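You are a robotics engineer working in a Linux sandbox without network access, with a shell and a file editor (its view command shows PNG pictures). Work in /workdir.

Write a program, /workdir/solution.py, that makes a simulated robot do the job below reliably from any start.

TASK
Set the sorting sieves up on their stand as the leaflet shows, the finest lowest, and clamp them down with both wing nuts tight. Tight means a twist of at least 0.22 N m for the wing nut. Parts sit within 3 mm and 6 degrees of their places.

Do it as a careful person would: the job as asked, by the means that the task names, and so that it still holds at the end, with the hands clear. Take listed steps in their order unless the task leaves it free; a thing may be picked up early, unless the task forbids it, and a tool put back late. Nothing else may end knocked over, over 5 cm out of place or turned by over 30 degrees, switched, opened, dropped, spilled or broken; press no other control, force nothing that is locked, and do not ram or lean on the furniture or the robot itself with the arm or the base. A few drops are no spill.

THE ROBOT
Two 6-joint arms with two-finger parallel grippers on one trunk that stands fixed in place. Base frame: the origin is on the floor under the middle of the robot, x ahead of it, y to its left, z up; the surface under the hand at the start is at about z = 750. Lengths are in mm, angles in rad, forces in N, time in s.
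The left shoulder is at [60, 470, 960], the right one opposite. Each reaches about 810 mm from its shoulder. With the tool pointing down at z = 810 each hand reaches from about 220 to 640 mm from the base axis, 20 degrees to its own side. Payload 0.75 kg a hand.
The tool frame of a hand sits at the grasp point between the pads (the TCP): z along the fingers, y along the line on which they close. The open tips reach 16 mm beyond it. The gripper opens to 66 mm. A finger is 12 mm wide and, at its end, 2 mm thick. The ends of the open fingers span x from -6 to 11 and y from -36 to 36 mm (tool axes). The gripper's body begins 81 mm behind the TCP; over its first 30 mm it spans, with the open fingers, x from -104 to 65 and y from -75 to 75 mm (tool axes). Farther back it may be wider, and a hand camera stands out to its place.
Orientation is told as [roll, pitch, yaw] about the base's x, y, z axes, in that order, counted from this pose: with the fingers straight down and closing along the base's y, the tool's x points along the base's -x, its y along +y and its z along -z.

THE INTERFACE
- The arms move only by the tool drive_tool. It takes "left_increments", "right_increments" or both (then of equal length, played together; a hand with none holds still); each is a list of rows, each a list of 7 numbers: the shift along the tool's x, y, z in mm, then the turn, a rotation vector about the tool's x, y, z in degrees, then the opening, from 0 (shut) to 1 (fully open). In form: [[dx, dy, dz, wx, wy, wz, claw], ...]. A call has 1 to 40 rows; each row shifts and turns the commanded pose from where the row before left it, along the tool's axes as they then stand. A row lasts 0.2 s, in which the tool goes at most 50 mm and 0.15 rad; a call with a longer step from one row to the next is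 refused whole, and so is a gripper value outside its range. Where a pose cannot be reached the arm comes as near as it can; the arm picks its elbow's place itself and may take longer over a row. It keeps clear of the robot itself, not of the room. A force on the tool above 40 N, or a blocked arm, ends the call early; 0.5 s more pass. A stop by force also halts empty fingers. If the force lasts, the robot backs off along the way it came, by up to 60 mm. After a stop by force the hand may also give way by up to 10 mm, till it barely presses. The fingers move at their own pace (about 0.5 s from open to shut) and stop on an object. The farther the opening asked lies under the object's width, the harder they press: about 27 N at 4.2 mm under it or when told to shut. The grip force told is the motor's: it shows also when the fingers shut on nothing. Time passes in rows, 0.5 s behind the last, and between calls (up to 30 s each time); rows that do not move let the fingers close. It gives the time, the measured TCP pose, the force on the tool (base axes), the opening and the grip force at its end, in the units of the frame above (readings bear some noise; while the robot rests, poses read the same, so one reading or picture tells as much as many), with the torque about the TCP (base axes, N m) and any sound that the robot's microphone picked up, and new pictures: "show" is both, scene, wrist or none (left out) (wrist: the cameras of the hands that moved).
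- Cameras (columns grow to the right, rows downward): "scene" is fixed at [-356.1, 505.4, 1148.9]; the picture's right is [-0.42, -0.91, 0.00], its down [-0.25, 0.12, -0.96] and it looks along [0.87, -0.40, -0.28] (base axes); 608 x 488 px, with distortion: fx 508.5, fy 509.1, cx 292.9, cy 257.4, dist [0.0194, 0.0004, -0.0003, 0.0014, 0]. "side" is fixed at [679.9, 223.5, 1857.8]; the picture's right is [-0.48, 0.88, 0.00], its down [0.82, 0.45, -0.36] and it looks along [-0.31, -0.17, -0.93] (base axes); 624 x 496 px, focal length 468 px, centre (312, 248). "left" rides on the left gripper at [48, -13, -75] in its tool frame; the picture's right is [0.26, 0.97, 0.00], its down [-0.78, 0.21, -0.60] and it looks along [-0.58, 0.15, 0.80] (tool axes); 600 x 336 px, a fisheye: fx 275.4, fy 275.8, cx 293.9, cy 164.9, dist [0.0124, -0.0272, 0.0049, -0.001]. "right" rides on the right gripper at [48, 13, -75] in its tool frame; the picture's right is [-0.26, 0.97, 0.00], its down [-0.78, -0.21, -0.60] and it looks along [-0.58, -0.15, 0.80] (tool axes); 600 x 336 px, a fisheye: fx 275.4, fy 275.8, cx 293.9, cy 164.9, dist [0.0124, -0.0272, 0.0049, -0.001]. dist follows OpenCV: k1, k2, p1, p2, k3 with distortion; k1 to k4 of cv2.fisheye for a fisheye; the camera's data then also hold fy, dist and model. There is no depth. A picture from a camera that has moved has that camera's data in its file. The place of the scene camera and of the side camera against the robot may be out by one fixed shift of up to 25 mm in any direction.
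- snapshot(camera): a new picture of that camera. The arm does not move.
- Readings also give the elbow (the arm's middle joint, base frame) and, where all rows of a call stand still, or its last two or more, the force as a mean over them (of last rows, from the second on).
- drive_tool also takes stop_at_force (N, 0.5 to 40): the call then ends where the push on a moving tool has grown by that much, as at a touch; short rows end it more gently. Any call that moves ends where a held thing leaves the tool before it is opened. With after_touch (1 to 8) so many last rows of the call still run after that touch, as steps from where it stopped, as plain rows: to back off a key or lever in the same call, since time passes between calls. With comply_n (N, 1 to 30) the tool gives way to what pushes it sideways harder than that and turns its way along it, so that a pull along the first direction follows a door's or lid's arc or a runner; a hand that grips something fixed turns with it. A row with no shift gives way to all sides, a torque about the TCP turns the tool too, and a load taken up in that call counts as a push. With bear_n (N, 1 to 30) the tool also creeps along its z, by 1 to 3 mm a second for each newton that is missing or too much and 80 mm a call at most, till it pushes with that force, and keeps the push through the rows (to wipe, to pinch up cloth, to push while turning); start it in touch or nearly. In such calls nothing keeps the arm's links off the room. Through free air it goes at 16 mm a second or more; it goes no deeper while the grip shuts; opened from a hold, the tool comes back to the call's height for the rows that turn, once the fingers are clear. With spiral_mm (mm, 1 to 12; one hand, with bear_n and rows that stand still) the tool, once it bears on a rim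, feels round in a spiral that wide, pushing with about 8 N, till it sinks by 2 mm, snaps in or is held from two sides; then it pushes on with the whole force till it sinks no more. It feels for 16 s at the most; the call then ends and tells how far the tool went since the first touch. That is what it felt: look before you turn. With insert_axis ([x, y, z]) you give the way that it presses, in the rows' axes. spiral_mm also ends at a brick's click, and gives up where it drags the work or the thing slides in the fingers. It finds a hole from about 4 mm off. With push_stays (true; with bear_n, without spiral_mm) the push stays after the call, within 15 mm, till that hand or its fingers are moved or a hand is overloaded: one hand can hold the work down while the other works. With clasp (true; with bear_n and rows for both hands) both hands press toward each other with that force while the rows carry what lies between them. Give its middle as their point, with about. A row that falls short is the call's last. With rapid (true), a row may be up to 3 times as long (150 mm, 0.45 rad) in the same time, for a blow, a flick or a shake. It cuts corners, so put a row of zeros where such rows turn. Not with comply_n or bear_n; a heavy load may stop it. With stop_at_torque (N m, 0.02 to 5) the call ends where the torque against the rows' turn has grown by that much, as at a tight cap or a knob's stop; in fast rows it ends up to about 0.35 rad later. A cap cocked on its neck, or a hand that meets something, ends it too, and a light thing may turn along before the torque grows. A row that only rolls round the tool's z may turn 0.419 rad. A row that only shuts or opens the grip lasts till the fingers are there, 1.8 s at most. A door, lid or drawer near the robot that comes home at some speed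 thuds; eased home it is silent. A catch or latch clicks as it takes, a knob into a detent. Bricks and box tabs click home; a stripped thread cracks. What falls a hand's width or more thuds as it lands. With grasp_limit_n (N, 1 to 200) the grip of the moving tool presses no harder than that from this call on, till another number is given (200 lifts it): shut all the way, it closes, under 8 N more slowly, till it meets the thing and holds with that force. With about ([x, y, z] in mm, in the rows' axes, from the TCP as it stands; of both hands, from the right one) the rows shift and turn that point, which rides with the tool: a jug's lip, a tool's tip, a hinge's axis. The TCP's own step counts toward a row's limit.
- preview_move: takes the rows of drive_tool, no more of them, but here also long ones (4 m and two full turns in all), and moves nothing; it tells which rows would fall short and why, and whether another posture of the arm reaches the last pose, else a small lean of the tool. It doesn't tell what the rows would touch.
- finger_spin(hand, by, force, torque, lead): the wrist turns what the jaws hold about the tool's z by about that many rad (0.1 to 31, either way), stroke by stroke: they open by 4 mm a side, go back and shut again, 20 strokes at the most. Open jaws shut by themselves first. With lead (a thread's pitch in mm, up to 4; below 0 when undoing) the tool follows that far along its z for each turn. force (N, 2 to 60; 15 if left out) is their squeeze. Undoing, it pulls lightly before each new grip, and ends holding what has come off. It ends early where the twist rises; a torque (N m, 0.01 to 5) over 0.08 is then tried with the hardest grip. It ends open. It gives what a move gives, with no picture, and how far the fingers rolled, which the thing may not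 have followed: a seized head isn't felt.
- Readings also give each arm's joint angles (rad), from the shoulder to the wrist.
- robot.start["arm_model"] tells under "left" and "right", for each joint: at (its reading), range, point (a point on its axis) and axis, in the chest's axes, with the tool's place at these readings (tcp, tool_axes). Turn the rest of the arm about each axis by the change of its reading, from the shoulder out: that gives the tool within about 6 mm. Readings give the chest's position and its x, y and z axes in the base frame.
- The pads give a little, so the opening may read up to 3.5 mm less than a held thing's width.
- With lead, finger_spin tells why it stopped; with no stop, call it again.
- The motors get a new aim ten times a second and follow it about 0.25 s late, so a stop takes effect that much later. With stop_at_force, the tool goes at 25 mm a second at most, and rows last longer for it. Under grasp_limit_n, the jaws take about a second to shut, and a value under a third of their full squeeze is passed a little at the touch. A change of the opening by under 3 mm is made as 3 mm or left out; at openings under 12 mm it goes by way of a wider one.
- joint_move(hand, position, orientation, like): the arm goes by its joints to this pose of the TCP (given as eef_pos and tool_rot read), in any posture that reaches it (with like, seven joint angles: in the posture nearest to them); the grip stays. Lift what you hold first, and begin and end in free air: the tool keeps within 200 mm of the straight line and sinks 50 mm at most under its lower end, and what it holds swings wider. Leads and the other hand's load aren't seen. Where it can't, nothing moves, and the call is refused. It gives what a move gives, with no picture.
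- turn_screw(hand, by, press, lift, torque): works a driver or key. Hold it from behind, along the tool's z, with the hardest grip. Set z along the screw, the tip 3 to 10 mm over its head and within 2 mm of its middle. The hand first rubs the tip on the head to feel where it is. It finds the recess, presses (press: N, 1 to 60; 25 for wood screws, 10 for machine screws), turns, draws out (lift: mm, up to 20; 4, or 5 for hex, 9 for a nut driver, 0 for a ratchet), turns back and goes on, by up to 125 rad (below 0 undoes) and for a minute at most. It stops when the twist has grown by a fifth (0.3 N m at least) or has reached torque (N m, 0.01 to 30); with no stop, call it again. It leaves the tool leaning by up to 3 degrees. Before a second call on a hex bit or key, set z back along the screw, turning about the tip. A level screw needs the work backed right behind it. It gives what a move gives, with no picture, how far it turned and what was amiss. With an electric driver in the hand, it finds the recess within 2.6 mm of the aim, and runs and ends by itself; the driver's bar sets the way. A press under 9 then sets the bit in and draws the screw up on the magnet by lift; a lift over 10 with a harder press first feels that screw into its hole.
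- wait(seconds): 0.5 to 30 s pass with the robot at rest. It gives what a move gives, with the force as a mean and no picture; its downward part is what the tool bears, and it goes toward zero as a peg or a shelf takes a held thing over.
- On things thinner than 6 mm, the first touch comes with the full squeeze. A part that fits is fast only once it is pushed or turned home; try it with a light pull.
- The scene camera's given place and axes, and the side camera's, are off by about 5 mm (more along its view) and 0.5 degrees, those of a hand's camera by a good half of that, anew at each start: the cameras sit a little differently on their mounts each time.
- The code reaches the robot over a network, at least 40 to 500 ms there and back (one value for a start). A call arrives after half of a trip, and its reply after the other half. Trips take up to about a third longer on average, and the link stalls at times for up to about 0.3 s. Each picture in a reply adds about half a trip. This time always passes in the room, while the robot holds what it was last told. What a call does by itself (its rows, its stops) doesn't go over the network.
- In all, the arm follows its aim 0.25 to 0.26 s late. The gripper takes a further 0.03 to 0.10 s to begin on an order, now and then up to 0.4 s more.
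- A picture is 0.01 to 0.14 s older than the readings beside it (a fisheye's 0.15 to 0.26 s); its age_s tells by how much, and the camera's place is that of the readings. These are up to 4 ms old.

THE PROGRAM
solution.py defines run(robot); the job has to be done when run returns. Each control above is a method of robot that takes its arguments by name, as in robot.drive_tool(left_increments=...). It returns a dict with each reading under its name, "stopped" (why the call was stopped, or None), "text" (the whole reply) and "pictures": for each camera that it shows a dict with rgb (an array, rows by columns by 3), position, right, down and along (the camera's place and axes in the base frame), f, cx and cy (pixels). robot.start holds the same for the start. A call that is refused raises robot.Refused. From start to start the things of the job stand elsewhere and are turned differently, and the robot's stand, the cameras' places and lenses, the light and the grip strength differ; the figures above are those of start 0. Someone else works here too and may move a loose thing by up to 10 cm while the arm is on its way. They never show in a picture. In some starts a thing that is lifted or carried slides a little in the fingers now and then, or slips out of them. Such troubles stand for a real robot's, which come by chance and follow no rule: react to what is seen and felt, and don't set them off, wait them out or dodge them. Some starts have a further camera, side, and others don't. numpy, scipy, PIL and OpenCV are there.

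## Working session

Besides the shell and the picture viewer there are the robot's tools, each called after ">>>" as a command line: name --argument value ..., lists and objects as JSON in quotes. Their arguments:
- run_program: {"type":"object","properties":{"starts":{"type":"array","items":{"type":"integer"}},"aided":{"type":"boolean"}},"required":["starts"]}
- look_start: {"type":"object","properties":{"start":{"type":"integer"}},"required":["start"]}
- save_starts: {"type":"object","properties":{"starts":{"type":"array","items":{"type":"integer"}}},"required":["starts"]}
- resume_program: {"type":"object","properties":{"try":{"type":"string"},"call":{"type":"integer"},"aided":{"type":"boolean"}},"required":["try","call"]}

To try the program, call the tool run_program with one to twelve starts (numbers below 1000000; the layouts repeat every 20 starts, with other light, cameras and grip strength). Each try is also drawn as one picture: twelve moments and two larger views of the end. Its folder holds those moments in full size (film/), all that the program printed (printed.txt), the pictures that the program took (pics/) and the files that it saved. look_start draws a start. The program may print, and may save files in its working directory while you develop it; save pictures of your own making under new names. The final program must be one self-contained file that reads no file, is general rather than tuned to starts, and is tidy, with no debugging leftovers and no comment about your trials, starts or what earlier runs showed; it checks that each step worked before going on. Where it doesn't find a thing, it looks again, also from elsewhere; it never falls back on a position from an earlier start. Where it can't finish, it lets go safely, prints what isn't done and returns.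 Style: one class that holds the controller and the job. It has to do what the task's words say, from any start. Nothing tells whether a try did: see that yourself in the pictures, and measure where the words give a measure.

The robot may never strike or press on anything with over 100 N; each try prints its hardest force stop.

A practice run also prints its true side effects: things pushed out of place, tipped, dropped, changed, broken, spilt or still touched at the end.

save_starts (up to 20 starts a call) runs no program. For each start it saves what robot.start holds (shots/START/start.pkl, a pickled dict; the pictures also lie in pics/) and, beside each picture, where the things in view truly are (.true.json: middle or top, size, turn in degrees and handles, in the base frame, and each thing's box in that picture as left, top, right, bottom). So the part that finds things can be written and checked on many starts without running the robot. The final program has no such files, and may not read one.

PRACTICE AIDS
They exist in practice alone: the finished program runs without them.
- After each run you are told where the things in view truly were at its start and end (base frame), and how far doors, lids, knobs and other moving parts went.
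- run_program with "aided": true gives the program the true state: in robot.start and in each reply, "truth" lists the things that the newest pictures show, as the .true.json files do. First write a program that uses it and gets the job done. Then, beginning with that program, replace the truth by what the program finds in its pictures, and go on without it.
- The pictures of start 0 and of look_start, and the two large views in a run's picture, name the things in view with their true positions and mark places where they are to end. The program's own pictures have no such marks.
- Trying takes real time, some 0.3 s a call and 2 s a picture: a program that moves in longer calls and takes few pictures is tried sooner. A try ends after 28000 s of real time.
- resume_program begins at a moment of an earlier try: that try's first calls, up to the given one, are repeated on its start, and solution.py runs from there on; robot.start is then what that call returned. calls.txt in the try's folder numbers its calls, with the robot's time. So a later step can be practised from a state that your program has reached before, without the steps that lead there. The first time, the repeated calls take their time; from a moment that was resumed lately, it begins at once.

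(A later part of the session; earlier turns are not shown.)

```bash
cd /workdir; cat src/f_core.py src/g_move.py src/i_job.py
```

```text
# ---------------------------------------------------------------- the controller

class Setback(Exception):
    """A step did not work out."""


class SieveJob:
    """Drives both arms, keeps track of the things and does the job."""

    def __init__(self, robot):
        self.robot = robot
        self.things, self.anchors = [], []
        self.arms = {hand: Record(
            claw=1.0, held=None, mount=MOUNT[hand], wood=USUAL_WOOD, last_seen=None,
            lag={way: -way * FRICTION_LAG for way in (1, -1)}, aim=None,
            errors=np.zeros(24), cov=np.diag(ARM_ERRORS ** 2)) for hand in HANDS}
        self.read(robot.start)

    # ------------------------------------------------------------ where the hands are

    def read(self, reply):
        self.reply = reply
        for hand, arm in self.arms.items():
            R = Rotation.from_euler('xyz', reply[hand + '_tool_rot']).as_matrix() @ hand_axes(0.0)
            arm.read = pose(R, reply[hand + '_eef_pos'])
            arm.q = joints_at(hand, arm.read)
            arm.opening = reply[hand + '_grip_width']
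            arm.force = np.array(reply.get(hand + '_mean force', reply[hand + '_ft_force']))
            arm.moment = np.array(reply[hand + '_moment'])

    def camera(self, hand, q=None):
        """The true pose of a hand's camera at these joint readings."""
        arm = self.arms[hand]
        foot, joints, mount, rest = arm.errors.reshape(4, 6)
        shoulder = pose(p=SHOULDER[hand])
        T = nudged(shoulder, foot) @ inverse(shoulder) @ tool_pose(hand, (arm.q if q is None else q) + joints)
        return nudged(T @ MOUNT[hand] @ nudged(pose(), mount), rest)

    def tool(self, hand, q=None):
        return self.camera(hand, q) @ inverse(self.arms[hand].mount)

    def solids(self, hand):
        return hand_solids(hand, self.tool(hand), self.arms[hand].opening)

    def joints_for(self, hand, T):
        """The joint readings at which the tool truly has the pose T."""
        arm = self.arms[hand]
        foot, joints, mount, rest = arm.errors.reshape(4, 6)
        shoulder = pose(p=SHOULDER[hand])
        flange = nudged(T @ arm.mount, -rest) @ inverse(MOUNT[hand] @ nudged(pose(), mount))
        return joints_at(hand, shoulder @ inverse(nudged(shoulder, foot)) @ flange) - joints

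    # ------------------------------------------------------------ looking

    def picture(self, hand):
        arm, shot = self.arms[hand], self.robot.snapshot(camera=hand)['pictures'][hand]
        view = arm.view = new_view(shot, self.camera(hand), arm.wood)
        view.hand = hand
        for parts, grown in ((self.solids(hand)[:2], 0.8), (self.solids(OTHER[hand]), 3.0)):
            view.hands += [(pieces, inverse(view.T) @ T, grown) for pieces, T in parts]
        return view

    def find_fingers(self, hand, views):
        """Find how the camera sits on the hand from pictures that show the fingers wide open."""
        blend = Record(**vars(views[0]))
        blend.rgb, blend.T, blend.hands = np.mean([view.rgb for view in views], axis=0), MOUNT[hand], []
        fingers = [Record(pieces=pieces, T=T) for pieces, T in hand_solids(hand, pose(), FULL_OPENING)[:2]]
        pairs = [(blend, Record(pieces=one.pieces[:1], T=one.T)) for one in fingers]
        self.arms[hand].mount = fit_pose(blend, spread(3, 0.003), pairs, fingers, 4).T

    def camera_doubt(self, hand):
        """How the camera's pose depends on the arm's errors, and its covariance."""
        arm, T = self.arms[hand], self.camera(hand)
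        if arm.last_seen is not None:
            kept = np.r_[np.ones(18), np.full(6, math.exp(-0.03 - norm(arm.q - arm.last_seen) / 0.5))]
            arm.errors *= kept
            arm.cov = arm.cov * np.outer(kept, kept) + np.diag((1 - kept ** 2) * ARM_ERRORS ** 2)
        arm.last_seen = arm.q
        H = np.hstack([lever(T[:3, 3] - SHOULDER[hand]), jacobian(hand, arm.q + arm.errors[6:12], T[:3, 3]),
                       block_diag(T[:3, :3], T[:3, :3]), np.eye(6)])
        return H, H @ arm.cov @ H.T

    def calibrate(self, view, H, before, after):
        """Learn the arm's errors from where a picture was truly taken."""
        arm = self.arms[view.hand]
        gain = arm.cov @ H.T @ np.linalg.inv(before)
        for _ in range(3):
            arm.errors += gain @ gap(self.camera(view.hand), view.T)
        arm.cov -= gain @ (before - after) @ gain.T

    def note_wood(self, view):
        grid = ground_grid(self.board.T, np.arange(-100, 101, 10), np.arange(-305, 306, 10), BOARD_TOP).reshape(-1, 3)
        seen = grid[in_sight(view, grid, self.things[1:])]
        if len(seen) > 60:
            view.wood = self.arms[view.hand].wood = np.median(sample(view, project(view, seen)[None])[0], axis=0)

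    def look(self, hand):
        """Take a picture and find from the board and the stand where it was taken."""
        H, cov = self.camera_doubt(hand)
        view = self.picture(hand)
        self.note_wood(view)
        searches = 4 if np.trace(cov[3:, 3:]) > 0.015 ** 2 else 1
        view.fit = fit_pose(view, cov, [(view, thing) for thing in self.anchors], self.things, searches)
        if view.fit.share > 0.55 and view.fit.count > 25 * searches:
            self.calibrate(view, H, cov, view.fit.cov)
        view.T = self.camera(hand)
        return view

    # ------------------------------------------------------------ moving

    def take_over(self, hand):
        """Make the commanded pose known, at the start or after a stop, by setting it where the arm is."""
        arm = self.arms[hand]
        arm.aim = tool_pose(hand, arm.q - sag(hand, arm.q) - (arm.lag[1] + arm.lag[-1]) / 2)
        angles = Rotation.from_matrix(arm.aim[:3, :3] @ hand_axes(0.0)).as_euler('xyz')
        self.read(self.robot.joint_move(hand=hand, position=arm.aim[:3, 3].tolist(), orientation=angles.tolist()))

    def play(self, hand, aims, **options):
        """Send the commanded pose through these poses; gives why it stopped early, if it did."""
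        arm, rows = self.arms[hand], []
        for aim in aims:
            for step in row_steps(arm.aim, aim):
                move = inverse(arm.aim) @ step
                shift, degrees = move[:3, 3].round(1), (turn_vector(move[:3, :3]) / DEG).round(2)
                arm.aim = arm.aim @ pose(turn(degrees * DEG), shift)  # the robot rounds its rows like this
                rows.append(np.r_[shift, degrees, arm.claw].tolist())
        for first in range(0, len(rows), 40):
            self.read(self.robot.drive_tool(**{hand + '_increments': rows[first:first + 40]}, **options))
            stopped = self.reply['stopped']
            if stopped:
                for one in HANDS:
                    self.take_over(one)
                return stopped
        return None

    def follow(self, hand, path, learn=True, **options):
        """Go through these joint readings, each joint's aim leading by what its friction holds back."""
        arm, aims, way = self.arms[hand], [], np.zeros(6)
        if min(map(joint_room, path)) < min(joint_room(arm.q), 0) - 0.04:
            raise Setback(f'the {hand} arm does not reach that far')
        for before, q in zip([arm.q] + path, path):
            way = np.where(np.abs(q - before) > 1e-5, np.sign(q - before), way)
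            lag = (arm.lag[1] * (1 + way) + arm.lag[-1] * (1 - way)) / 2
            aims.append(tool_pose(hand, q - sag(hand, q) - lag))
        if len(aims) == 1 and norm(gap(arm.aim, aims[0])[:3]) < LEAST_STEP:
            aims.insert(0, shifted(aims[0], 2 * LEAST_STEP * Z))
        stopped = self.play(hand, aims, **options)
        if learn and not stopped:
            miss = np.clip(arm.q - path[-1], -0.02, 0.02)
            for sign in (1, -1):
                rate = np.r_[0.4 * (way == sign)[:3] + 0.1 * (way == -sign)[:3], [0.2] * 3]
                usual = -sign * FRICTION_LAG
                arm.lag[sign] = np.clip(arm.lag[sign] + rate * miss, usual - 0.012, usual + 0.012)
        return stopped

    def glide(self, hand, T, pace=30.0, **options):
        """Go straight to a tool pose, easing in and out; pace is in mm a row."""
        start = self.tool(hand)
        twist = gap(start, T)
        length = max(norm(twist[:3]), 280 * norm(twist[3:]))
        path = [self.joints_for(hand, nudged(start, twist * share)) for share in eased(length, pace)]
        return self.follow(hand, path, **options)

    def settle(self, hand, T, point=FINGERTIP, slack=(0.6, 1.2, 0.02), tries=5):
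        """Bring a point of the hand to where the pose T puts it, moving as few joints as will do.

        slack is what may remain of the error sideways, in height and in turn."""
        arm = self.arms[hand]
        scale = 1 / np.repeat(slack, (2, 1, 3))
        for attempt in range(tries + 1):
            here = self.tool(hand) @ pose(p=point)
            error = gap(here, T @ pose(p=point)) * scale
            if max(norm(error[:2]), abs(error[2]), norm(error[3:])) < 1:
                return True
            if attempt < tries:
                self.follow(hand, [arm.q + fewest_joints(jacobian(hand, arm.q, here[:3, 3]) * scale[:, None], error)])
        return False

    def fingers(self, hand, opening, **options):
        arm = self.arms[hand]
        arm.claw = float(np.clip(opening / FULL_OPENING, 0, 1))
        self.play(hand, [arm.aim], **options)


    # ------------------------------------------------------------ finding ways

    def arm_extent(self, hand, q, opening=None):
        """The room that an arm takes: fingers, palm, links, and what it holds."""
        arm, T = self.arms[hand], self.tool(hand, q)
        *fingers, palm = hand_solids(hand, T, arm.opening if opening is None else opening)
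        joints = chain(hand, q + arm.errors[6:12])[1]
        held = [(arm.held.pieces, T @ arm.grip)] if arm.held and opening is None else []
        return np.vstack([extent(fingers + held), extent([palm], 5), span(joints[1:3], 45), span(joints[2:4], 42)])

    def room_extent(self, without=()):
        """The room that the things take; the table and the board come first."""
        things = [(thing.pieces, thing.T) for thing in self.things[1:] if not any(thing is one for one in without)]
        return extent([(GROUND + SURROUNDINGS, self.board.T), (PLATFORM, pose())] + things)

    def effort(self, hand, T, opening, room):
        """How awkward it is to come to the tool pose T and work there."""
        if not within_reach(hand, T):
            return math.inf
        total = 0.0
        for there in (T, backed_off(T)):
            q = self.joints_for(hand, there)
            total += strain(q) / 2
            if total == math.inf:
                break
            arm = self.arm_extent(hand, q, opening)
            free = min(clearance(arm, room[2:]), clearance(arm[6:], room[:2]))
            total += math.exp(-free / 6) if free > 0.5 else math.inf
        return total

    def route(self, hand, goal, room):
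        """A clear way to a posture, as the postures along it, or None."""
        def free(q):
            return clearance(self.arm_extent(hand, q), room)

        def is_clear(a, b):
            key = a.tobytes() + b.tobytes()
            if key not in checked:
                steps = np.random.default_rng(0).permutation(np.linspace(a, b, 2 + int(stride(a, b) / 22)))
                checked[key] = all(free(q) > min(14, *(0.7 * there - 1 + 0.07 * stride(q, end) for end, there in ends))
                                   for q in steps)
            return checked[key]

        start, checked = self.arms[hand].q, {}
        ends = [(start, min(free(start), 1.5 * free(start))), (goal, max(free(goal), 0))]
        ways = [[start, a, b, goal] for a, b in itertools.product(stopovers(hand, start), stopovers(hand, goal))]
        ways.sort(key=lambda way: sum(map(stride, way, way[1:])))
        return next((way for way in ways if all(is_clear(way[k], way[k + 1]) for k in (2, 0, 1))), None)

    def travel(self, hand, T, pace=44.0):
        """Go to a tool pose round all obstacles; the other arm makes way if it has to."""
        goal, other, held = self.joints_for(hand, T), OTHER[hand], [self.arms[hand].held]
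        for last in (False, True):
            beside = self.arm_extent(other, self.arms[other].q) + np.float32([[-8], [8]])
            way = self.route(hand, goal, np.vstack([self.room_extent(held), beside]))
            if way:
                stopped = self.follow(hand, paced(way, pace))
                if stopped:
                    raise Setback(f'the {hand} arm was stopped: {stopped}')
                return
            if last or T is REST[hand]:
                raise Setback(f'no clear way for the {hand} arm')
            self.travel(other, REST[other])

    def best_move(self, part, start, goals, hands=HANDS):
        """The easiest way for one hand to take a part from a start pose to one of the goals, or None."""
        room, best = self.room_extent([part]), Record(effort=math.inf)
        for hand, (grasp, dislike) in itertools.product(hands, sorted(grasps(part.kind), key=lambda g: g[1])):
            total, chosen = dislike, []
            for poses in (alike(part.kind, start), goals):
                if total < best.effort:
                    efforts = [self.effort(hand, T @ grasp, OPENING[part.kind], room) for T in poses]
                    total += min(efforts)
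                    chosen.append(poses[int(np.argmin(efforts))])
            if total < best.effort:
                best = Record(effort=total, hand=hand, grasp=grasp, start=chosen[0], goal=chosen[1])
        return best if best.effort < math.inf else None

    def best_post(self, hand, part, goal, worker_poses):
        """The tool pose from which a hand best watches the other one bring a part to the goal."""
        arm, worker = self.arms[hand], OTHER[hand]
        room = np.vstack([self.room_extent([part]), extent([(part.pieces, shifted(goal, HOVER[part.kind] * Z))], 10)]
                         + [self.arm_extent(worker, self.joints_for(worker, T), OPENING[part.kind])
                            + np.float32([[-20], [20]]) for T in worker_poses])
        placed = Record(pieces=part.pieces, T=shifted(goal, 8 * Z))
        target = carry(placed.T, 5 * Z)
        worker_eye = unit(carry(worker_poses[0], MOUNT[worker][:3, 3]) - target)
        blocking = [Record(pieces=pieces, T=T) for pieces, T in hand_solids(worker, shifted(worker_poses[0], 8 * Z), 20)]
        blocking += [thing for thing in self.things if thing is not part]
        marks = np.vstack([carry(placed.T, piece.edges[::4, 0]) for piece in part.pieces])
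        plate = carry(self.stand.T, STAND[0].edges[::6, 0] + 12 * Z)
        options = []
        for toward, lean, roll, distance in itertools.product(
                np.arange(-10, 131, 20) * -SIDE[hand] * DEG, np.arange(15, 91, 15) * DEG,
                np.arange(-135, 181, 45) * DEG, (160, 200, 250)):
            R = hand_axes(toward + roll, lean, toward)
            sight = R @ unit(np.array([-0.42, 0.1 * SIDE[hand], 0.9]))
            T = pose(R, target - distance * sight - R @ arm.mount[:3, 3])
            if 0.2 < -sight[2] < 0.8 and within_reach(hand, T):
                q = self.joints_for(hand, T)
                options.append((strain(q) + distance / 150 + 3 * (sight[2] + 0.4) ** 2 + (sight @ worker_eye) ** 4
                                + stride(q, arm.q) / 2000, q, T))
        best, view = (math.inf, None), Record(**vars(arm.view))
        view.hands = view.hands[:2]
        for cost, q, T in sorted(options, key=lambda option: option[0]):
            if cost >= best[0]:
                break
            if clearance(self.arm_extent(hand, q, FULL_OPENING), room) > 12:
                view.T = self.camera(hand, q)
                cost += 2 * (1 - in_sight(view, marks, blocking).mean()) + 1 - in_sight(view, plate, blocking).mean()
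                best = min(best, (cost, T), key=lambda option: option[0])
        if best[1] is None:
            raise Setback(f'no place to watch from for the {hand} hand')
        return best[1]

    # ------------------------------------------------------------ fetching a part

    def find_nut(self, nut, spot, ground, views):
        """Try each way a nut can rest near a spot, in the first of the views, and fit the best ones."""
        tried = []
        for nut.T in resting_nuts(spot, ground):
            tried.append((slide_into_place(views[0], nut, self.things, 6), nut.T))
        fits = []
        for _, nut.T in sorted(tried, key=lambda one: -one[0])[:6]:
            fits.append(fit_pose(nut, doubt_at_rest(nut, 1.5), [(view, nut) for view in views], self.things, 0))
        best = max(fits, key=lambda fit: fit.share * fit.count / (fit.count + 30))
        nut.T = best.T
        return best

    def pick(self, part, move):
        hand, arm = move.hand, self.arms[move.hand]
        spin = inverse(squared(part)) @ move.start
        arm.claw = 1.0
        self.travel(hand, backed_off(move.start @ move.grasp))
        before = part.T
        fit = fit_pose(part, doubt_at_rest(part, 3), [(self.look(hand), part)], self.things, 2)
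        print('part', gap(before, part.T), fit.share, fit.count)
        if fit.share < 0.4:
            raise Setback(f'the {part.name} is no longer where it was')
        T = squared(part) @ spin @ move.grasp
        self.fingers(hand, OPENING[part.kind])
        self.glide(hand, backed_off(T, 7), 15)
        self.glide(hand, T, 15)
        self.settle(hand, T, slack=(1.5, 1.5, 0.04), tries=2)
        print('at grasp', gap(T, self.tool(hand)))
        self.fingers(hand, 0)
        arm.held, arm.grip = part, inverse(self.tool(hand)) @ part.T @ spin
        arm.grip[1, 3] = inverse(move.grasp)[1, 3]
        self.glide(hand, backed_off(T, 30), 15)

    def measure(self, hand, doubt):
        """See with both hands' cameras how the held part sits in the fingers."""
        arm = self.arms[hand]
        part = arm.held
        part.T = prior = self.tool(hand) @ arm.grip
        views = [self.look(one) for one in HANDS]
        fit = fit_pose(part, doubt, [(view, part) for view in views], self.things, 3)
        refine_poses([part] + views, [prior] + [view.T for view in views],
                     block_diag(doubt, spread(1, 0.004), spread(1, 0.004)),
                     list(itertools.product(views, self.anchors + [part])), self.things)
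        arm.grip = inverse(self.tool(hand)) @ part.T
        return fit

    def steer(self, hand, T, heights, learn=True):
        """Bring the held part to these heights over T; the waist and the elbow, which stick, stay still."""
        arm, nimble = self.arms[hand], [1, 3, 4, 5]
        here = self.tool(hand) @ arm.grip
        scale = 1 / np.array([0.3, 0.3, 0.3, 0.03, 0.03, 0.005 if arm.held.kind == 'yoke' else 0.1])
        J = jacobian(hand, arm.q, here[:3, 3])[:, nimble] * scale[:, None]
        path = np.tile(arm.q, (len(heights), 1))
        for q, height in zip(path, heights):
            q[nimble] += np.linalg.lstsq(J, gap(here, shifted(T, height * Z)) * scale, rcond=None)[0]
        self.follow(hand, list(path), learn=learn)
        return gap(T, self.tool(hand) @ arm.grip)
```

```bash
cd /workdir; cat dev/build.sh dev/tools.py dev/harness.py dev/pins.py dev/e8.py dev/e11.py dev/show.py dev/lib.py dev/brief.py
```

```text
#!/bin/bash
# build.sh EXPERIMENT : dev build
cd /workdir
( echo "import os; os.environ['OMP_NUM_THREADS']=os.environ['OPENBLAS_NUM_THREADS']='1'"; cat src/*.py dev/tools.py dev/harness.py "$@" ) > solution.py; python3 -m py_compile solution.py
import pickle, time, sys, copy, json, glob, traceback
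sys.path.insert(0,'/workdir/dev')
from mont import mont
np.set_printoptions(precision=2, suppress=True, linewidth=200)
cv2.setNumThreads(1)
MM=np.array([1,1,1,1e3,1e3,1e3])
def overlay(view, shown, things, s=2, crop=None):
    im=cv2.resize(np.ascontiguousarray(np.clip(view.rgb,0,255).astype(np.uint8)[:,:,::-1]),None,fx=s,fy=s,interpolation=cv2.INTER_CUBIC)
    for e in all_edges([(view,t) for t in shown],things):
        off,tr=nearest_edge(scan(e,4),1.2)
        for (u,v),o,t in zip(e.pixels,off,tr):
            cv2.circle(im,(int(((u+.5)*s-.5)*16),int(((v+.5)*s-.5)*16)),16,(0,255,0) if abs(o)<1.2 and t>.2 else (0,0,255),-1,cv2.LINE_AA,4)
    if crop is not None:
        p,r=crop; u,v=project(view,np.asarray(p,float)); im=cv2.getRectSubPix(im,(int(2*r*s),int(2*r*s)),(float(u*s),float(v*s)))
    return im
def from_truth(t):
    n=t['name']; c=np.array(t['centre']); low=t['foot_top_z'][0]; yaw=t['yaw']*DEG
    paints={'catch pan':'grey','fine sieve':'green','medium sieve':'yellow','coarse sieve':'blue'}
    if n in paints: p,a=sieve(paints[n]),0
    elif n=='sieve lid': p,a=LID,0
    elif n=='clamp yoke': p,a=YOKE,yaw+90*DEG
    elif n=='wing nut': p,a=NUT,yaw
    elif n=='sieve board': p,a,low=BOARD,yaw+90*DEG,759
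    elif n=='sieve stand': p,a=STAND,yaw+90*DEG
    else: return None
    return Record(name=n,pieces=p,T=pose(turn(a*Z),(c[0],c[1],low)),truth=t)
def truth_at(i):
    out=[]
    for f in glob.glob(f'/workdir/shots/{i%20}/pics/*.true.json'):
        for t in json.load(open(f))['things']:
            t=dict(t); t.pop('box',None)
            if t not in out: out.append(t)
    return out
def true_things(i):
    T=[x for x in map(from_truth,truth_at(i)) if x]
    return sorted(T,key=lambda t:{'sieve board':0,'sieve stand':1}.get(t.name,2))
def load(run,i):
    d=pickle.load(open(glob.glob(f'/workdir/runs/{run}*')[0]+f'/v/{i:03d}.pkl','rb')); d['view'].rgb=d['view'].rgb.astype(np.float32); return d
def elevation(v,p,half=(46,-12,48),s=6):
    """picture resampled on the upright plane through p facing the eye"""
    u=unit(np.cross(Z,v.T[:3,3]-p)); a=np.arange(-half[0],half[0],1/s); b=np.arange(half[2],half[1],-1/s)
    P=p+a[None,:,None]*u+b[:,None,None]*Z; px=project(v,P).astype(np.float32)
    return np.ascontiguousarray(np.clip(cv2.remap(v.rgb,px[...,0],px[...,1],cv2.INTER_CUBIC),0,255).astype(np.uint8)[:,:,::-1])
def follows(run):
    L=[]; f=open(glob.glob(f'/workdir/runs/{run}*')[0]+'/follow.pkl','rb')
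    while True:
        try: L.append(Record(**pickle.load(f)))
        except EOFError: return L
def offline(path):
    j=SieveJob.__new__(SieveJob); vars(j).update(pickle.load(open(path,'rb'))[1]); return j
class Counted:
    def __init__(s, robot, n=0):
        s._r=robot; s.n=n; s.start=robot.start; s.Refused=robot.Refused; s.truth=robot.start.get('truth'); s.last=robot.start
    def __getattr__(s, k):
        f=getattr(s._r,k)
        def g(**kw):
            s.n+=1; r=f(**kw); s.last=r
            if r.get('truth'): s.truth=r['truth']
            for key in r:
                if 'sound' in key or 'heard' in key: print('   SOUND',key,r[key])
            return r
        return g
class DevMixin:
    nview=0
    def keep(s, view, tag=''):
        s.nview+=1; import os; os.makedirs('v',exist_ok=True)
        v=Record(**vars(view)); v.rgb=np.clip(view.rgb,0,255).astype(np.uint8)
        pickle.dump(dict(view=v,things=s.things,arms=s.arms,truth=s.robot.truth,tools={h:s.tool(h) for h in HANDS},tag=tag,call=s.robot.n),open(f'v/{s.nview:03d}.pkl','wb'))
    def look(s, hand, *a, **k):
        T0=s.camera(hand); v=super().look(hand,*a,**k); s.keep(v,sys._getframe(1).f_code.co_name)
        print(f'   look#{s.nview} c{s.robot.n} t{s.reply["t"]:.0f} {hand} {sys._getframe(1).f_code.co_name} {v.fit.share:.2f}/{v.fit.count}',(gap(T0,v.T)*MM).round(1))
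        return v
    def follow(s, hand, path, *a, **k):
        arm=s.arms[hand]; q0,aim0,t0=arm.q,joints_at(hand,arm.aim),s.reply['t']; r=super().follow(hand,path,*a,**k)
        pickle.dump(dict(hand=hand,q0=q0,aim0=aim0,path=np.array(path),q=arm.q,aim=joints_at(hand,arm.aim),stopped=r,who=sys._getframe(1).f_code.co_name,learn=k.get('learn',True),force=arm.force,moment=arm.moment,t=s.reply['t'],t0=t0,held=arm.held and arm.held.name,call=s.robot.n),open('follow.pkl','ab'))
        return r
    def checkpoint(s, name):
        d={k:v for k,v in vars(s).items() if k!='robot'}; pickle.dump((s.robot.n,d),open(f'ck_{name}.pkl','wb')); print('CHECKPOINT',name,s.robot.n)
    def restore(s, path):
        s.robot.n,d=pickle.load(open(path,'rb')); vars(s).update(d)
        if '/015_' in path or '/009_' in path:
            for a in s.arms.values(): a.lag={way: -way * FRICTION_LAG for way in (1, -1)}
    def true(s, name):
        return [([round(c) for c in t['centre']],round(t['yaw']),t['tilt'],[round(c) for c in t['foot_top_z']]) for t in s.robot.truth or [] if name in t['name']]
    def tell(s, hand, tag=''):
        a=s.arms[hand]; print(tag,f't{s.reply["t"]:.0f}','tip',carry(s.tool(hand),FINGERTIP),'F',a.force.round(1),'M',a.moment,'w',a.opening,s.reply[hand+'_grasp_force'],'e',((a.q-joints_at(hand,a.aim))*1e3).round(),s.reply['stopped'] or '')
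class DevJob(DevMixin, SieveJob): pass
KIND={'catch pan':'sieve','fine sieve':'sieve','medium sieve':'sieve','coarse sieve':'sieve','sieve lid':'lid','clamp yoke':'yoke','wing nut':'nut'}
def truth_start(robot):
    import os
    j=DevJob(Counted(robot)); j.things=true_things(int(os.getcwd().split('start')[-1])); j.board,j.stand=j.anchors=j.things[:2]
    for p in j.things[2:]: p.kind=KIND[p.name]
    for h in HANDS: j.take_over(h)
    for h in HANDS:
        s=SIDE[h]; views=[]; b=j.board.T[:3,3]
        for p,R in (((310,s*170+b[1],1030),hand_axes(0,0)),((340,s*170+b[1],960),hand_axes(-s*70*DEG,15*DEG,-s*45*DEG)),((380,s*170+b[1],960),hand_axes(s*30*DEG,25*DEG,-s*50*DEG))):
            j.glide(h,pose(R,p)); views.append(j.look(h))
        j.find_fingers(h,views); print(gap(MOUNT[h],j.arms[h].mount)*MM)
    return j
def tilt_of(T): return round(math.acos(min(1,T[2,2]))/DEG,1)
STIFF=np.array([43,265,227,78,37,10.4]); PINS=np.array([3.3,0,16.])
def reach(j,h,q,p,js):
    q=q.copy()
    for _ in range(2):
        here=carry(j.tool(h,q),PINS); q[js]+=np.linalg.lstsq(jacobian(h,q,here)[:3,js],p-here,rcond=None)[0]
    return q
def steady(j,h,F=18):
    a=j.arms[h]; spot=carry(j.stand.T,(-36,42*SIDE[h],PLATE_HEIGHT)); tw=heading(spot-SHOULDER[h]); room=j.room_extent()
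    opts=[(tips_at(spot+6*Z,hand_axes(tw,l,tw)),l) for l in np.arange(20,61,5)*DEG]
    T,l=min(opts,key=lambda o:j.effort(h,o[0],0,room)+o[1]**2); print('hold lean',l/DEG,j.effort(h,T,0,room))
    a.claw=1.; j.travel(h,backed_off(T)); j.look(h); j.fingers(h,0); j.glide(h,T,15); j.tell(h,'near')
    j.glide(h,shifted(T,-7*Z),15,learn=False); j.tell(h,'touch')
    dq=jacobian(h,a.q,spot)[:3].T@(-F*Z)/1000/STIFF
    j.follow(h,[a.q+dq*s for s in np.linspace(0,1,9)[1:]],learn=False); j.tell(h,'press'); print(spot,j.true('stand'))
MOUTH={'sieve':6.3,'lid':6.3,'yoke':24,'nut':7.25}; MID={'sieve':17.2,'lid':15.2,'yoke':5,'nut':9.25}
def put(j,p,seat,below):
    name=p.name; print('=====',name)
    goals=alike('lid' if p.kind=='nut' else p.kind,seat)
    m=j.best_move(p,squared(p),goals)
    if not m: print('NO MOVE'); return
    h=m.hand; o=OTHER[h]; a=j.arms[h]; G=m.goal@m.grasp; mouth=MOUTH[p.kind]
    print(h,'lean',180-tilt_of(G),'cam above' if G[2,0]>0 else 'cam below',j.joints_for(h,G))
    P=j.best_post(o,p,m.goal,[G,backed_off(G),m.start@m.grasp]); j.arms[o].claw=1.; j.travel(o,P); j.look(o)
    def tr(): return sorted(j.true(name),key=lambda t:norm(t[0]-j.tool(h)[:3,3]))[:1]
    j.pick(p,m); j.tell(h,'picked'); print(tr())
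    def meas(d):
        T0=j.tool(h)@a.grip; p.T=T0; f=j.measure(h,doubt_in_hand(p,d)); print('MEAS',gap(T0,p.T)*MM,round(f.share,2),f.count,'est',carry(p.T,MID[p.kind]*Z),tilt_of(p.T),tr())
    j.travel(h,shifted(m.goal,(mouth+11)*Z)@inverse(a.grip))
    if norm(gap(j.tool(o),P)[:3])>20: j.travel(o,P)
    meas(3.5); j.checkpoint(f'{j.robot.n}')
    entry=m.goal.copy()
    if below is not None: entry[:2,3]=below.T[:2,3]
    j.glide(h,shifted(entry,(mouth+6)*Z)@inverse(a.grip)); meas(1)
    for k in range(8):
        e=j.steer(h,entry,mouth+np.array([6,6,4,2.5,2.5]))
        e2=j.steer(h,entry,mouth+np.array([1.5,0.5,-.5,-1.5,-2.5,-3.5]),False); print('peck',e*MM,e2*MM,a.force,tr())
        if e2[2]<mouth-2:
            e3=j.steer(h,m.goal,np.linspace(mouth-4,-1,3+int(mouth/4)),False); print('home',e3*MM,a.force); meas(1.5)
            if p.T[2,3]-m.goal[2,3]<2.5 and tilt_of(p.T)<3: break
            j.steer(h,entry,np.linspace(3,mouth+6,3+int(mouth/4))); meas(1.5)
    j.follow(h,[a.q],learn=False); j.fingers(h,OPENING[p.kind]); a.held=None; print('open',tr()); j.glide(h,backed_off(j.tool(h)))
    p.T=m.goal; f=fit_pose(p,doubt_in_hand(p,1.5),[(j.look(k),p) for k in HANDS],j.things,2)
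    print('END',gap(m.goal,p.T)*MM,round(f.share,2),tr(),j.true('stand')); j.anchors.append(p); j.checkpoint(f'{j.robot.n}')
def run(robot):
  try:
    j=truth_start(robot); below=None
    for name,z in (('catch pan',12),('fine sieve',40),('medium sieve',68),('coarse sieve',96),('sieve lid',124),('clamp yoke',134)):
        p=[t for t in j.things if t.name==name][0]
        put(j,p,j.stand.T@pose(p=z*Z),below if z<130 else None); below=p
    for p,side in zip([t for t in j.things if t.name=='wing nut'],(1,-1)):
        c=np.array(p.truth['centre']); h='right' if c[1]<0 else 'left'; j.arms[h].claw=1.
        R=hand_axes(heading(c-SHOULDER[h]),15*DEG); j.travel(h,pose(R,c-R@[-10,0,75])); v=j.look(h)
        f=j.find_nut(p,c,759,[v]); print('NUT',f.share,f.count,carry(p.T,NUT_MIDDLE),heading(p.T[:3,0])/DEG,p.T[2,:3],j.true('wing'))
        put(j,p,j.stand.T@pose(p=(0,side*58,150.75)),None)
  except Exception: traceback.print_exc(file=sys.stdout)
  print(' '*3000)
def run(robot):
  try:
    j=DevJob(Counted(robot)); j.restore('/workdir/runs/017_start19/ck_held.pkl'); h='left'; a=j.arms[h]
    a.lag={way: -way * FRICTION_LAG for way in (1, -1)}; j.take_over(h)
    foot=carry(j.stand.T,[0,58,150.75])
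    nut=lambda:[t for t in j.true('wing') if t[0][2]>850]
    hd=heading(foot-SHOULDER[h]); L=turn(-hd*Z); a.claw=22.5/66
    rel=lambda:(L@(carry(j.tool(h),PINS)-foot)).round(1)
    def spin(to): j.play(h,[a.aim@pose(turn(Z*(to-a.q[5])*s)) for s in (.5,1)])
    def lift(zs,**o): j.follow(h,[reach(j,h,a.q,foot+3.3*compass(hd)+z*Z,[1,3,4]) for z in zs],**o); return rel()
    def roll(to,step,**o):
        p=carry(j.tool(h),PINS); path=[]
        for r in np.linspace(a.q[5],to,1+math.ceil(abs(to-a.q[5])/step))[1:]: path.append(reach(j,h,np.r_[a.q[:5],r],p,[3,4]))
        return j.follow(h,path,learn=False,**o)
    for k in range(17):
        w=nut()[0][1]*DEG
        r0=min(np.arange(-2.9,.25,.02),key=lambda r:abs(wrap(heading(j.tool(h,np.r_[a.q[:5],r])[:3,1])-w-90*DEG,math.pi))); spin(r0)
        e0=lift([28,28]); e1=lift([24,19,14,10.5,8.5,8.5]); j.foot=foot; j.checkpoint(f's{k}')
        st=roll(2.8,0.14,stop_at_torque=0.2)
        print(k,f't{j.reply["t"]:.0f}',round(r0,2),e0,e1,rel(),round(heading(j.tool(h)[:3,1])/DEG),a.moment[2],nut()[0][1:],j.true('stand')[0][:3],st)
        foot=foot-.5*Z; lift([13,19,25,29],learn=False)
        if st: break
    j.look(h); j.tell('right'); j.checkpoint('six')
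  except Exception: traceback.print_exc(file=sys.stdout)
  print(' '*3000)
# show.py RUN "[idx]" cols scale [crop: thing-name-or-tip radius] [raw]
exec(open('/workdir/dev/lib.py').read())
run=glob.glob('/workdir/runs/'+sys.argv[1]+'*')[0]; ims=[]; sc=float(sys.argv[4])
for i in eval(sys.argv[2]):
    if not os.path.exists(f'{run}/v/{i:03d}.pkl'): continue
    d=pickle.load(open(f'{run}/v/{i:03d}.pkl','rb')); v=d['view']; v.rgb=v.rgb.astype(np.float32); crop=None
    if len(sys.argv)>6:
        w=sys.argv[5]
        p=carry(d['tools'][w],FINGERTIP) if w in HANDS else eval(w) if w[0]=='[' else carry([t for t in d['things'] if w.rstrip('01') in t.name][int(w[-1]) if w[-1] in '01' else 0].T,[0,0,8])
        crop=(p,int(sys.argv[6]))
    shown=[] if 'raw' in sys.argv else list(d['things'])
    if 'palm' in sys.argv:
        o=OTHER[v.hand]; shown=[Record(pieces=p,T=T) for p,T in hand_solids(o,d['tools'][o],d['arms'][o].opening)]; v.hands=v.hands[:2]; d['things']=shown
    im=overlay(v,shown,d['things'],sc,crop); cv2.putText(im,f"{i} {v.hand} {d['tag']}",(5,15),0,0.5,(0,255,255),1); ims.append(im)
mont(ims,int(sys.argv[3]),'/workdir/tmp/m.png')
import os
os.environ['OMP_NUM_THREADS']=os.environ['OPENBLAS_NUM_THREADS']='1'
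import glob,sys,pickle,time,json
open('/workdir/tmp/all.py','w').write(''.join(open(_f).read() for _f in sorted(glob.glob('/workdir/src/*.py'))))
exec(compile(open('/workdir/tmp/all.py').read(),'/workdir/tmp/all.py','exec'))
exec(compile(open('/workdir/dev/tools.py').read(),'/workdir/dev/tools.py','exec'))
import re,sys
for l in sys.stdin:
    l=re.sub(r'-?\d+\.\d\d+',lambda m:f'{float(m.group()):.2f}' if 0.3<float(m.group())<1 and len(m.group())>5 else f'{float(m.group()):.1f}',l.rstrip()); l=re.sub(r' +',' ',l).replace(', ',',').replace('[ ','[').replace(' ]',']')
    if l.strip(): print(l[:190])
```

```bash
cd /workdir; cat dev/e10.py dev/e13.py dev/e9.py; cat tmp/t_plan.py; ls runs | tail -40; cat shots/0/pics/000_left.true.json | head -c 2500
```

```text
STIFF=np.array([43,265,227,78,37,10.4]); PINS=np.array([3.3,0,16.])
def reach(j,h,q,p,js):
    q=q.copy()
    for _ in range(2):
        here=carry(j.tool(h,q),PINS); q[js]+=np.linalg.lstsq(jacobian(h,q,here)[:3,js],p-here,rcond=None)[0]
    return q
def steady(j,h,F=18):
    a=j.arms[h]; spot=carry(j.stand.T,(-36,42*SIDE[h],PLATE_HEIGHT)); tw=heading(spot-SHOULDER[h]); room=j.room_extent()
    opts=[(tips_at(spot+6*Z,hand_axes(tw,l,tw)),l) for l in np.arange(20,61,5)*DEG]
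    T,l=min(opts,key=lambda o:j.effort(h,o[0],0,room)+o[1]**2); print('hold lean',l/DEG,j.effort(h,T,0,room))
    a.claw=1.; j.travel(h,backed_off(T)); j.look(h); j.fingers(h,0); j.glide(h,T,15); j.tell(h,'near')
    j.glide(h,shifted(T,-7*Z),15,learn=False); j.tell(h,'touch')
    dq=jacobian(h,a.q,spot)[:3].T@(-F*Z)/1000/STIFF
    j.follow(h,[a.q+dq*s for s in np.linspace(0,1,9)[1:]],learn=False); j.tell(h,'press'); print(spot,j.true('stand'))
def run(robot):
  try:
    j=DevJob(Counted(robot)); j.restore('/workdir/runs/015_start19/ck_231.pkl'); h='left'; a=j.arms[h]
    foot=carry(j.stand.T,[0,58,150.75])
    nut=lambda:[t for t in j.true('wing') if t[0][2]>850]
    hd=heading(foot-SHOULDER[h]); R=hand_axes(hd,28*DEG); c=foot+1.5*compass(hd); a.claw=24/66
    j.travel(h,tips_at(c+32*Z,R)); j.look(h); steady(j,'right'); j.checkpoint('held')
    def roll(to,step,**o):
        p=carry(j.tool(h),PINS); path=[]
        for r in np.linspace(a.q[5],to,1+math.ceil(abs(to-a.q[5])/step))[1:]: path.append(reach(j,h,np.r_[a.q[:5],r],p,[3,4]))
        return j.follow(h,path,learn=False,**o)
    def spin(to): j.play(h,[a.aim@pose(turn(Z*(to-a.q[5])*s)) for s in (.5,1)])
    def lift(zs,**o): j.follow(h,[reach(j,h,a.q,c+z*Z,[1,3,4]) for z in zs],**o); return carry(j.tool(h),PINS)-c
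    spin(-2.9); w=nut()[0][1]*DEG
    d=(heading(j.tool(h)[:3,1])-w-90*DEG)%math.pi; spin(-2.9+d)
    for k in range(12):
        e0=lift([30,30]); e1=lift([26,21,16,13,11,11])
        st=roll(2.8,0.14,stop_at_torque=0.25); e2=carry(j.tool(h),PINS)-c
        print(k,f't{j.reply["t"]:.0f}',e0,e1,e2,round(heading(j.tool(h)[:3,1])/DEG),a.moment,round((a.q-joints_at(h,a.aim))[5]*1e3),nut()[0][1:],j.true('stand')[0][:3],st)
        c=c-.5*Z; lift([15,21,27,31],learn=False); spin(2.8-230*DEG)
        if st: break
    j.look(h); j.tell('right'); j.checkpoint('six')
  except Exception: traceback.print_exc(file=sys.stdout)
  print(' '*3000)
def run(robot):
  try:
    j=DevJob(Counted(robot)); j.restore('/workdir/runs/021_start19/ck_six.pkl'); h='left'; a=j.arms[h]
    for k in HANDS: j.arms[k].lag={way: -way * FRICTION_LAG for way in (1, -1)}; j.take_over(k)
    nut=lambda:[t for t in j.true('wing') if t[0][2]>850]
    r=j.arms['right']; spot=carry(j.tool('right'),FINGERTIP); dq=jacobian('right',r.q,spot)[:3].T@(-18*Z)/1000/STIFF
    j.follow('right',[r.q+dq*s for s in np.linspace(0,1,9)[1:]],learn=False); j.tell('right')
    foot=np.array([473.7,35.2,903.2]); a.claw=22/66
    w=nut()[0][1]*DEG
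    T=min([tips_at(foot+28*Z,hand_axes(w+k*math.pi,12*DEG,-46*DEG)) for k in (0,1)],key=lambda T:j.joints_for(h,T)[5]); j.follow(h,paced([a.q,j.joints_for(h,shifted(j.tool(h),15*Z)),j.joints_for(h,shifted(T,15*Z)),j.joints_for(h,T)],40)); j.settle(h,T); j.look(h)
    rel=lambda:(carry(j.tool(h),PINS)-foot).round(1)
    j.follow(h,[reach(j,h,a.q,foot+[1,-1,z],[1,3,4]) for z in (24,19,14,10.5,9,9)]); print(rel(),a.q); j.foot=foot; j.checkpoint('in')
    q0=a.q.copy(); p=carry(j.tool(h),PINS); r=q0[5]; off=sag(h,q0); step=.15
    for k in range(60):
        r+=step; st=j.play(h,[tool_pose(h,reach(j,h,np.r_[q0[:5],r],p,[3,4])-off)]*2)
        lag=(joints_at(h,a.aim)-a.q+off)[5]
        print(round(heading(j.tool(h)[:3,1])/DEG),nut()[0][1:],rel(),'M %.2f lag %.2f'%(a.moment[2],lag*10.4),a.opening,j.true('stand')[0][:2],j.true('yoke')[0][2:],st or '')
        step=.15 if k<4 else .05 if lag>.02 else .1
        if r>2.8 or lag>.16 or abs(j.true('stand')[0][1]+91)>8 or 'heard' in j.reply: break
  except Exception: traceback.print_exc(file=sys.stdout)
  print(' '*3000)
def nimble(j,h,pts,**o):
    a=j.arms[h]; q=a.q.copy(); path=[]
    for p in pts:
        for _ in range(2):
            here=carry(j.tool(h,q),FINGERTIP); q[[1,3,4]]+=np.linalg.solve(jacobian(h,q,here)[:3,[1,3,4]],p-here)
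        path.append(q.copy())
    j.follow(h,path,**o); return carry(j.tool(h),FINGERTIP)-pts[-1]
def run(robot):
  try:
    j=DevJob(Counted(robot)); j.restore('/workdir/runs/015_start19/ck_231.pkl'); h='left'; a=j.arms[h]
    foot=carry(j.stand.T,[0,58,150.75]); print(foot,j.true('wing'),j.true('stand'))
    nut=lambda:[t for t in j.true('wing') if t[0][2]>850]
    hd=heading(foot-SHOULDER[h]); R=hand_axes(hd,28*DEG); c=foot+2*compass(hd); a.claw=0.
    ang=nut()[0][1]*DEG+90*DEG
    at=lambda ang,z:c+15.5*compass(ang)+z*Z
    j.travel(h,tips_at(at(ang,35),R)); j.look('right')
    print(nimble(j,h,[at(ang,z) for z in (30,24,18,13,10,9)]),nut()); j.look('right')
    z=9; da=math.pi/8
    for n in [4]*8+[16,16,32]:
        pts=[at(ang-da*(k+1),z-(k+1)/16) for k in range(n)]; ang-=da*n; z-=n/16
        e=nimble(j,h,pts); print(n,round(wrap(ang)/DEG),e,a.force,nut(),j.true('stand')[0][:2])
    j.look('right'); j.checkpoint('six')
    for n in [1]*24:
        pts=[at(ang-da*(k+1),z-(k+1)/16) for k in range(n)]; ang-=da*n; z-=n/16
        e=nimble(j,h,pts,learn=False); print(n,round(wrap(ang)/DEG),e,a.force,nut(),j.true('stand')[0][:2])
        if norm(e[:2])>7: break
    j.glide(h,shifted(j.tool(h),30*Z)); j.look('right'); print(nut(),j.true('stand')); j.checkpoint('seat')
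  except Exception: traceback.print_exc(file=sys.stdout)
  print(' '*3000)
exec(open('/workdir/dev/lib.py').read())
KIND={'catch pan':'sieve','fine sieve':'sieve','medium sieve':'sieve','coarse sieve':'sieve','sieve lid':'lid','clamp yoke':'yoke','wing nut':'nut'}
H={'catch pan':12,'fine sieve':40,'medium sieve':68,'coarse sieve':96,'sieve lid':124,'clamp yoke':134}
for i in eval(sys.argv[1]):
    st=pickle.load(open(f'/workdir/shots/{i}/start.pkl','rb'))
    j=SieveJob(Record(start=st,snapshot=lambda camera:st)); j.things=true_things(i); j.board,j.stand=j.things[:2]
    for h in HANDS: j.arms[h].view=j.picture(h)
    print('start',i,j.stand.T[:2,3])
    for p in j.things[2:]:
        p.kind=KIND[p.name]; t0=time.time()
        if p.kind=='nut':
            goals=[g for s in (-1,1) for g in alike('lid',j.stand.T@pose(p=(0,s*58,151)))]
            starts=[p.T] if p.truth['tilt']<10 else [pose(turn((p.truth['yaw']*DEG+f)*Z)@turn(90*DEG*X),p.truth['centre'])@pose(p=-9*Z) for f in (0,math.pi)]
        else: goals=alike(p.kind,j.stand.T@pose(p=H[p.name]*Z)); starts=[p.T]
        for s in starts:
            t0=time.time(); m=j.best_move(p,s,goals); t1=time.time()
            if not m: print('  ',p.name,'NONE',round(t1-t0,1)); continue
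            G=m.goal@m.grasp
            try:
                P=j.best_post(OTHER[m.hand],p,m.goal,[G,backed_off(G)]); e=carry(P,MOUNT[OTHER[m.hand]][:3,3])-m.goal[:3,3]
                post=f'post d{norm(e):.0f} az{heading(e)/DEG:.0f} el{math.asin(unit(e)[2])/DEG:.0f}'
            except Setback as x: post='NOPOST'
            print('  ',p.name,m.hand,f'eff {m.effort:.2f} lean {math.acos(-G[2,2])/DEG:.0f} cam {"above" if G[2,0]>0 else "below"} {t1-t0:.1f}s',post,f'{time.time()-t1:.1f}s')
002_start0
003_start13
003_start19
003_start8
004_start19
005_start19
006_start13
006_start19
007_start19
008_start19
009_start19
010_start19
011_start19
012_start19
013_start19
013_start8
014_start19
014_start8
015_start19
015_start8
016_start19
017_start19
018_start19
019_start19
020_start19
021_start19
022_start19
023_start19
024_start19
{"time_s": 0.0, "things": [{"name": "catch pan", "centre": [480.0, -275.0, 776.0], "size": [77.0, 77.0, 34.0], "yaw": -90.0, "tilt": 0, "foot_top_z": [759.0, 793.0], "box": [7, 71, 58, 128]}, {"name": "fine sieve", "centre": [511.0, 133.0, 776.0], "size": [77.0, 77.0, 34.0], "yaw": 83.0, "tilt": 0, "foot_top_z": [759.0, 793.0], "box": [273, 146, 336, 207]}, {"name": "medium sieve", "centre": [366.0, -195.0, 776.0], "size": [77.0, 77.0, 34.0], "yaw": -34.0, "tilt": 0, "foot_top_z": [759.0, 793.0], "box": [18, -24, 104, 78]}, {"name": "coarse sieve", "centre": [373.0, 135.0, 776.0], "size": [77.0, 77.0, 34.0], "yaw": 36.0, "tilt": 0, "foot_top_z": [759.0, 793.0], "box": [304, 35, 385, 117]}, {"name": "sieve lid", "centre": [302.0, 296.0, 773.0], "size": [76.0, 76.0, 30.0], "yaw": 116.0, "tilt": 14, "foot_top_z": [746.0, 800.0], "box": [447, 24, 505, 98]}, {"name": "clamp yoke", "centre": [360.0, -20.0, 764.0], "size": [144.0, 32.0, 10.0], "yaw": -90.0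, "tilt": 0, "foot_top_z": [759.0, 769.0], "box": [120, -10, 270, 70]}, {"name": "wing nut", "centre": [475.0, -138.0, 766.0], "size": [35.0, 15.0, 19.0], "yaw": -56.0, "tilt": 90, "foot_top_z": [759.0, 774.0]}, {"name": "wing nut", "centre": [332.0, -308.0, 766.0], "size": [35.0, 15.0, 19.0], "yaw": -174.0, "tilt": 90, "foot_top_z": [759.0, 774.0], "box": [11, 1, 26, 25]}, {"name": "sieve board", "centre": [425.0, -20.0, 754.0], "size": [640.0, 230.0, 9.0], "yaw": -90.0, "tilt": 0, "foot_top_z": [750.0, 759.0], "box": [-11, -76, 468, 195]}, {"name": "sieve stand", "centre": [475.0, -20.0, 838.0], "size": [160.0, 100.0, 158.0], "yaw": -90.0, "tilt": 0, "foot_top_z": [759.0, 917.0], "box": [78, 65, 260, 244]}, {"name": "cord lock barrel", "centre": [595.0, 61.0, 758.0], "size": [15.0, 16.0, 17.0], "yaw": 119.0, "tilt": 90, "foot_top_z": [748.0, 767.0], "box": [235, 196, 247, 209]}, {"name": "cord lock barrel", "centre": [602.0, 87.0, 758.0], "size": [15.0, 16.0, 17.0], "yaw": -33.0, "tilt": 88, "foot_top_z": [746.0, 769.0], "box": [249, 202, 262, 213]}, {"name": "cord lock barrel", "centre": [608.0, 45.0, 758.0], "size": [15.0, 16.0, 17.0], "yaw": 121.0, "tilt": 90, "foot_top_z": [748.0, 767.0], "box": [224, 200, 235, 213]}, {"name": "cord lock barrel", "centre": [616.0, 69.0, 758.0], "size": [15.0, 16.0, 17.0], "yaw": 16.0, "tilt": 88, "foot_top_z": [747.0, 769.0], "box": [238, 208, 250, 217]}, {"name": "cord lock barrel", "centre": [606.0, 147.0, 758.0], "size": [15.0, 16.0, 17.0], "yaw": 106.0, "tilt": 88, "fo
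```

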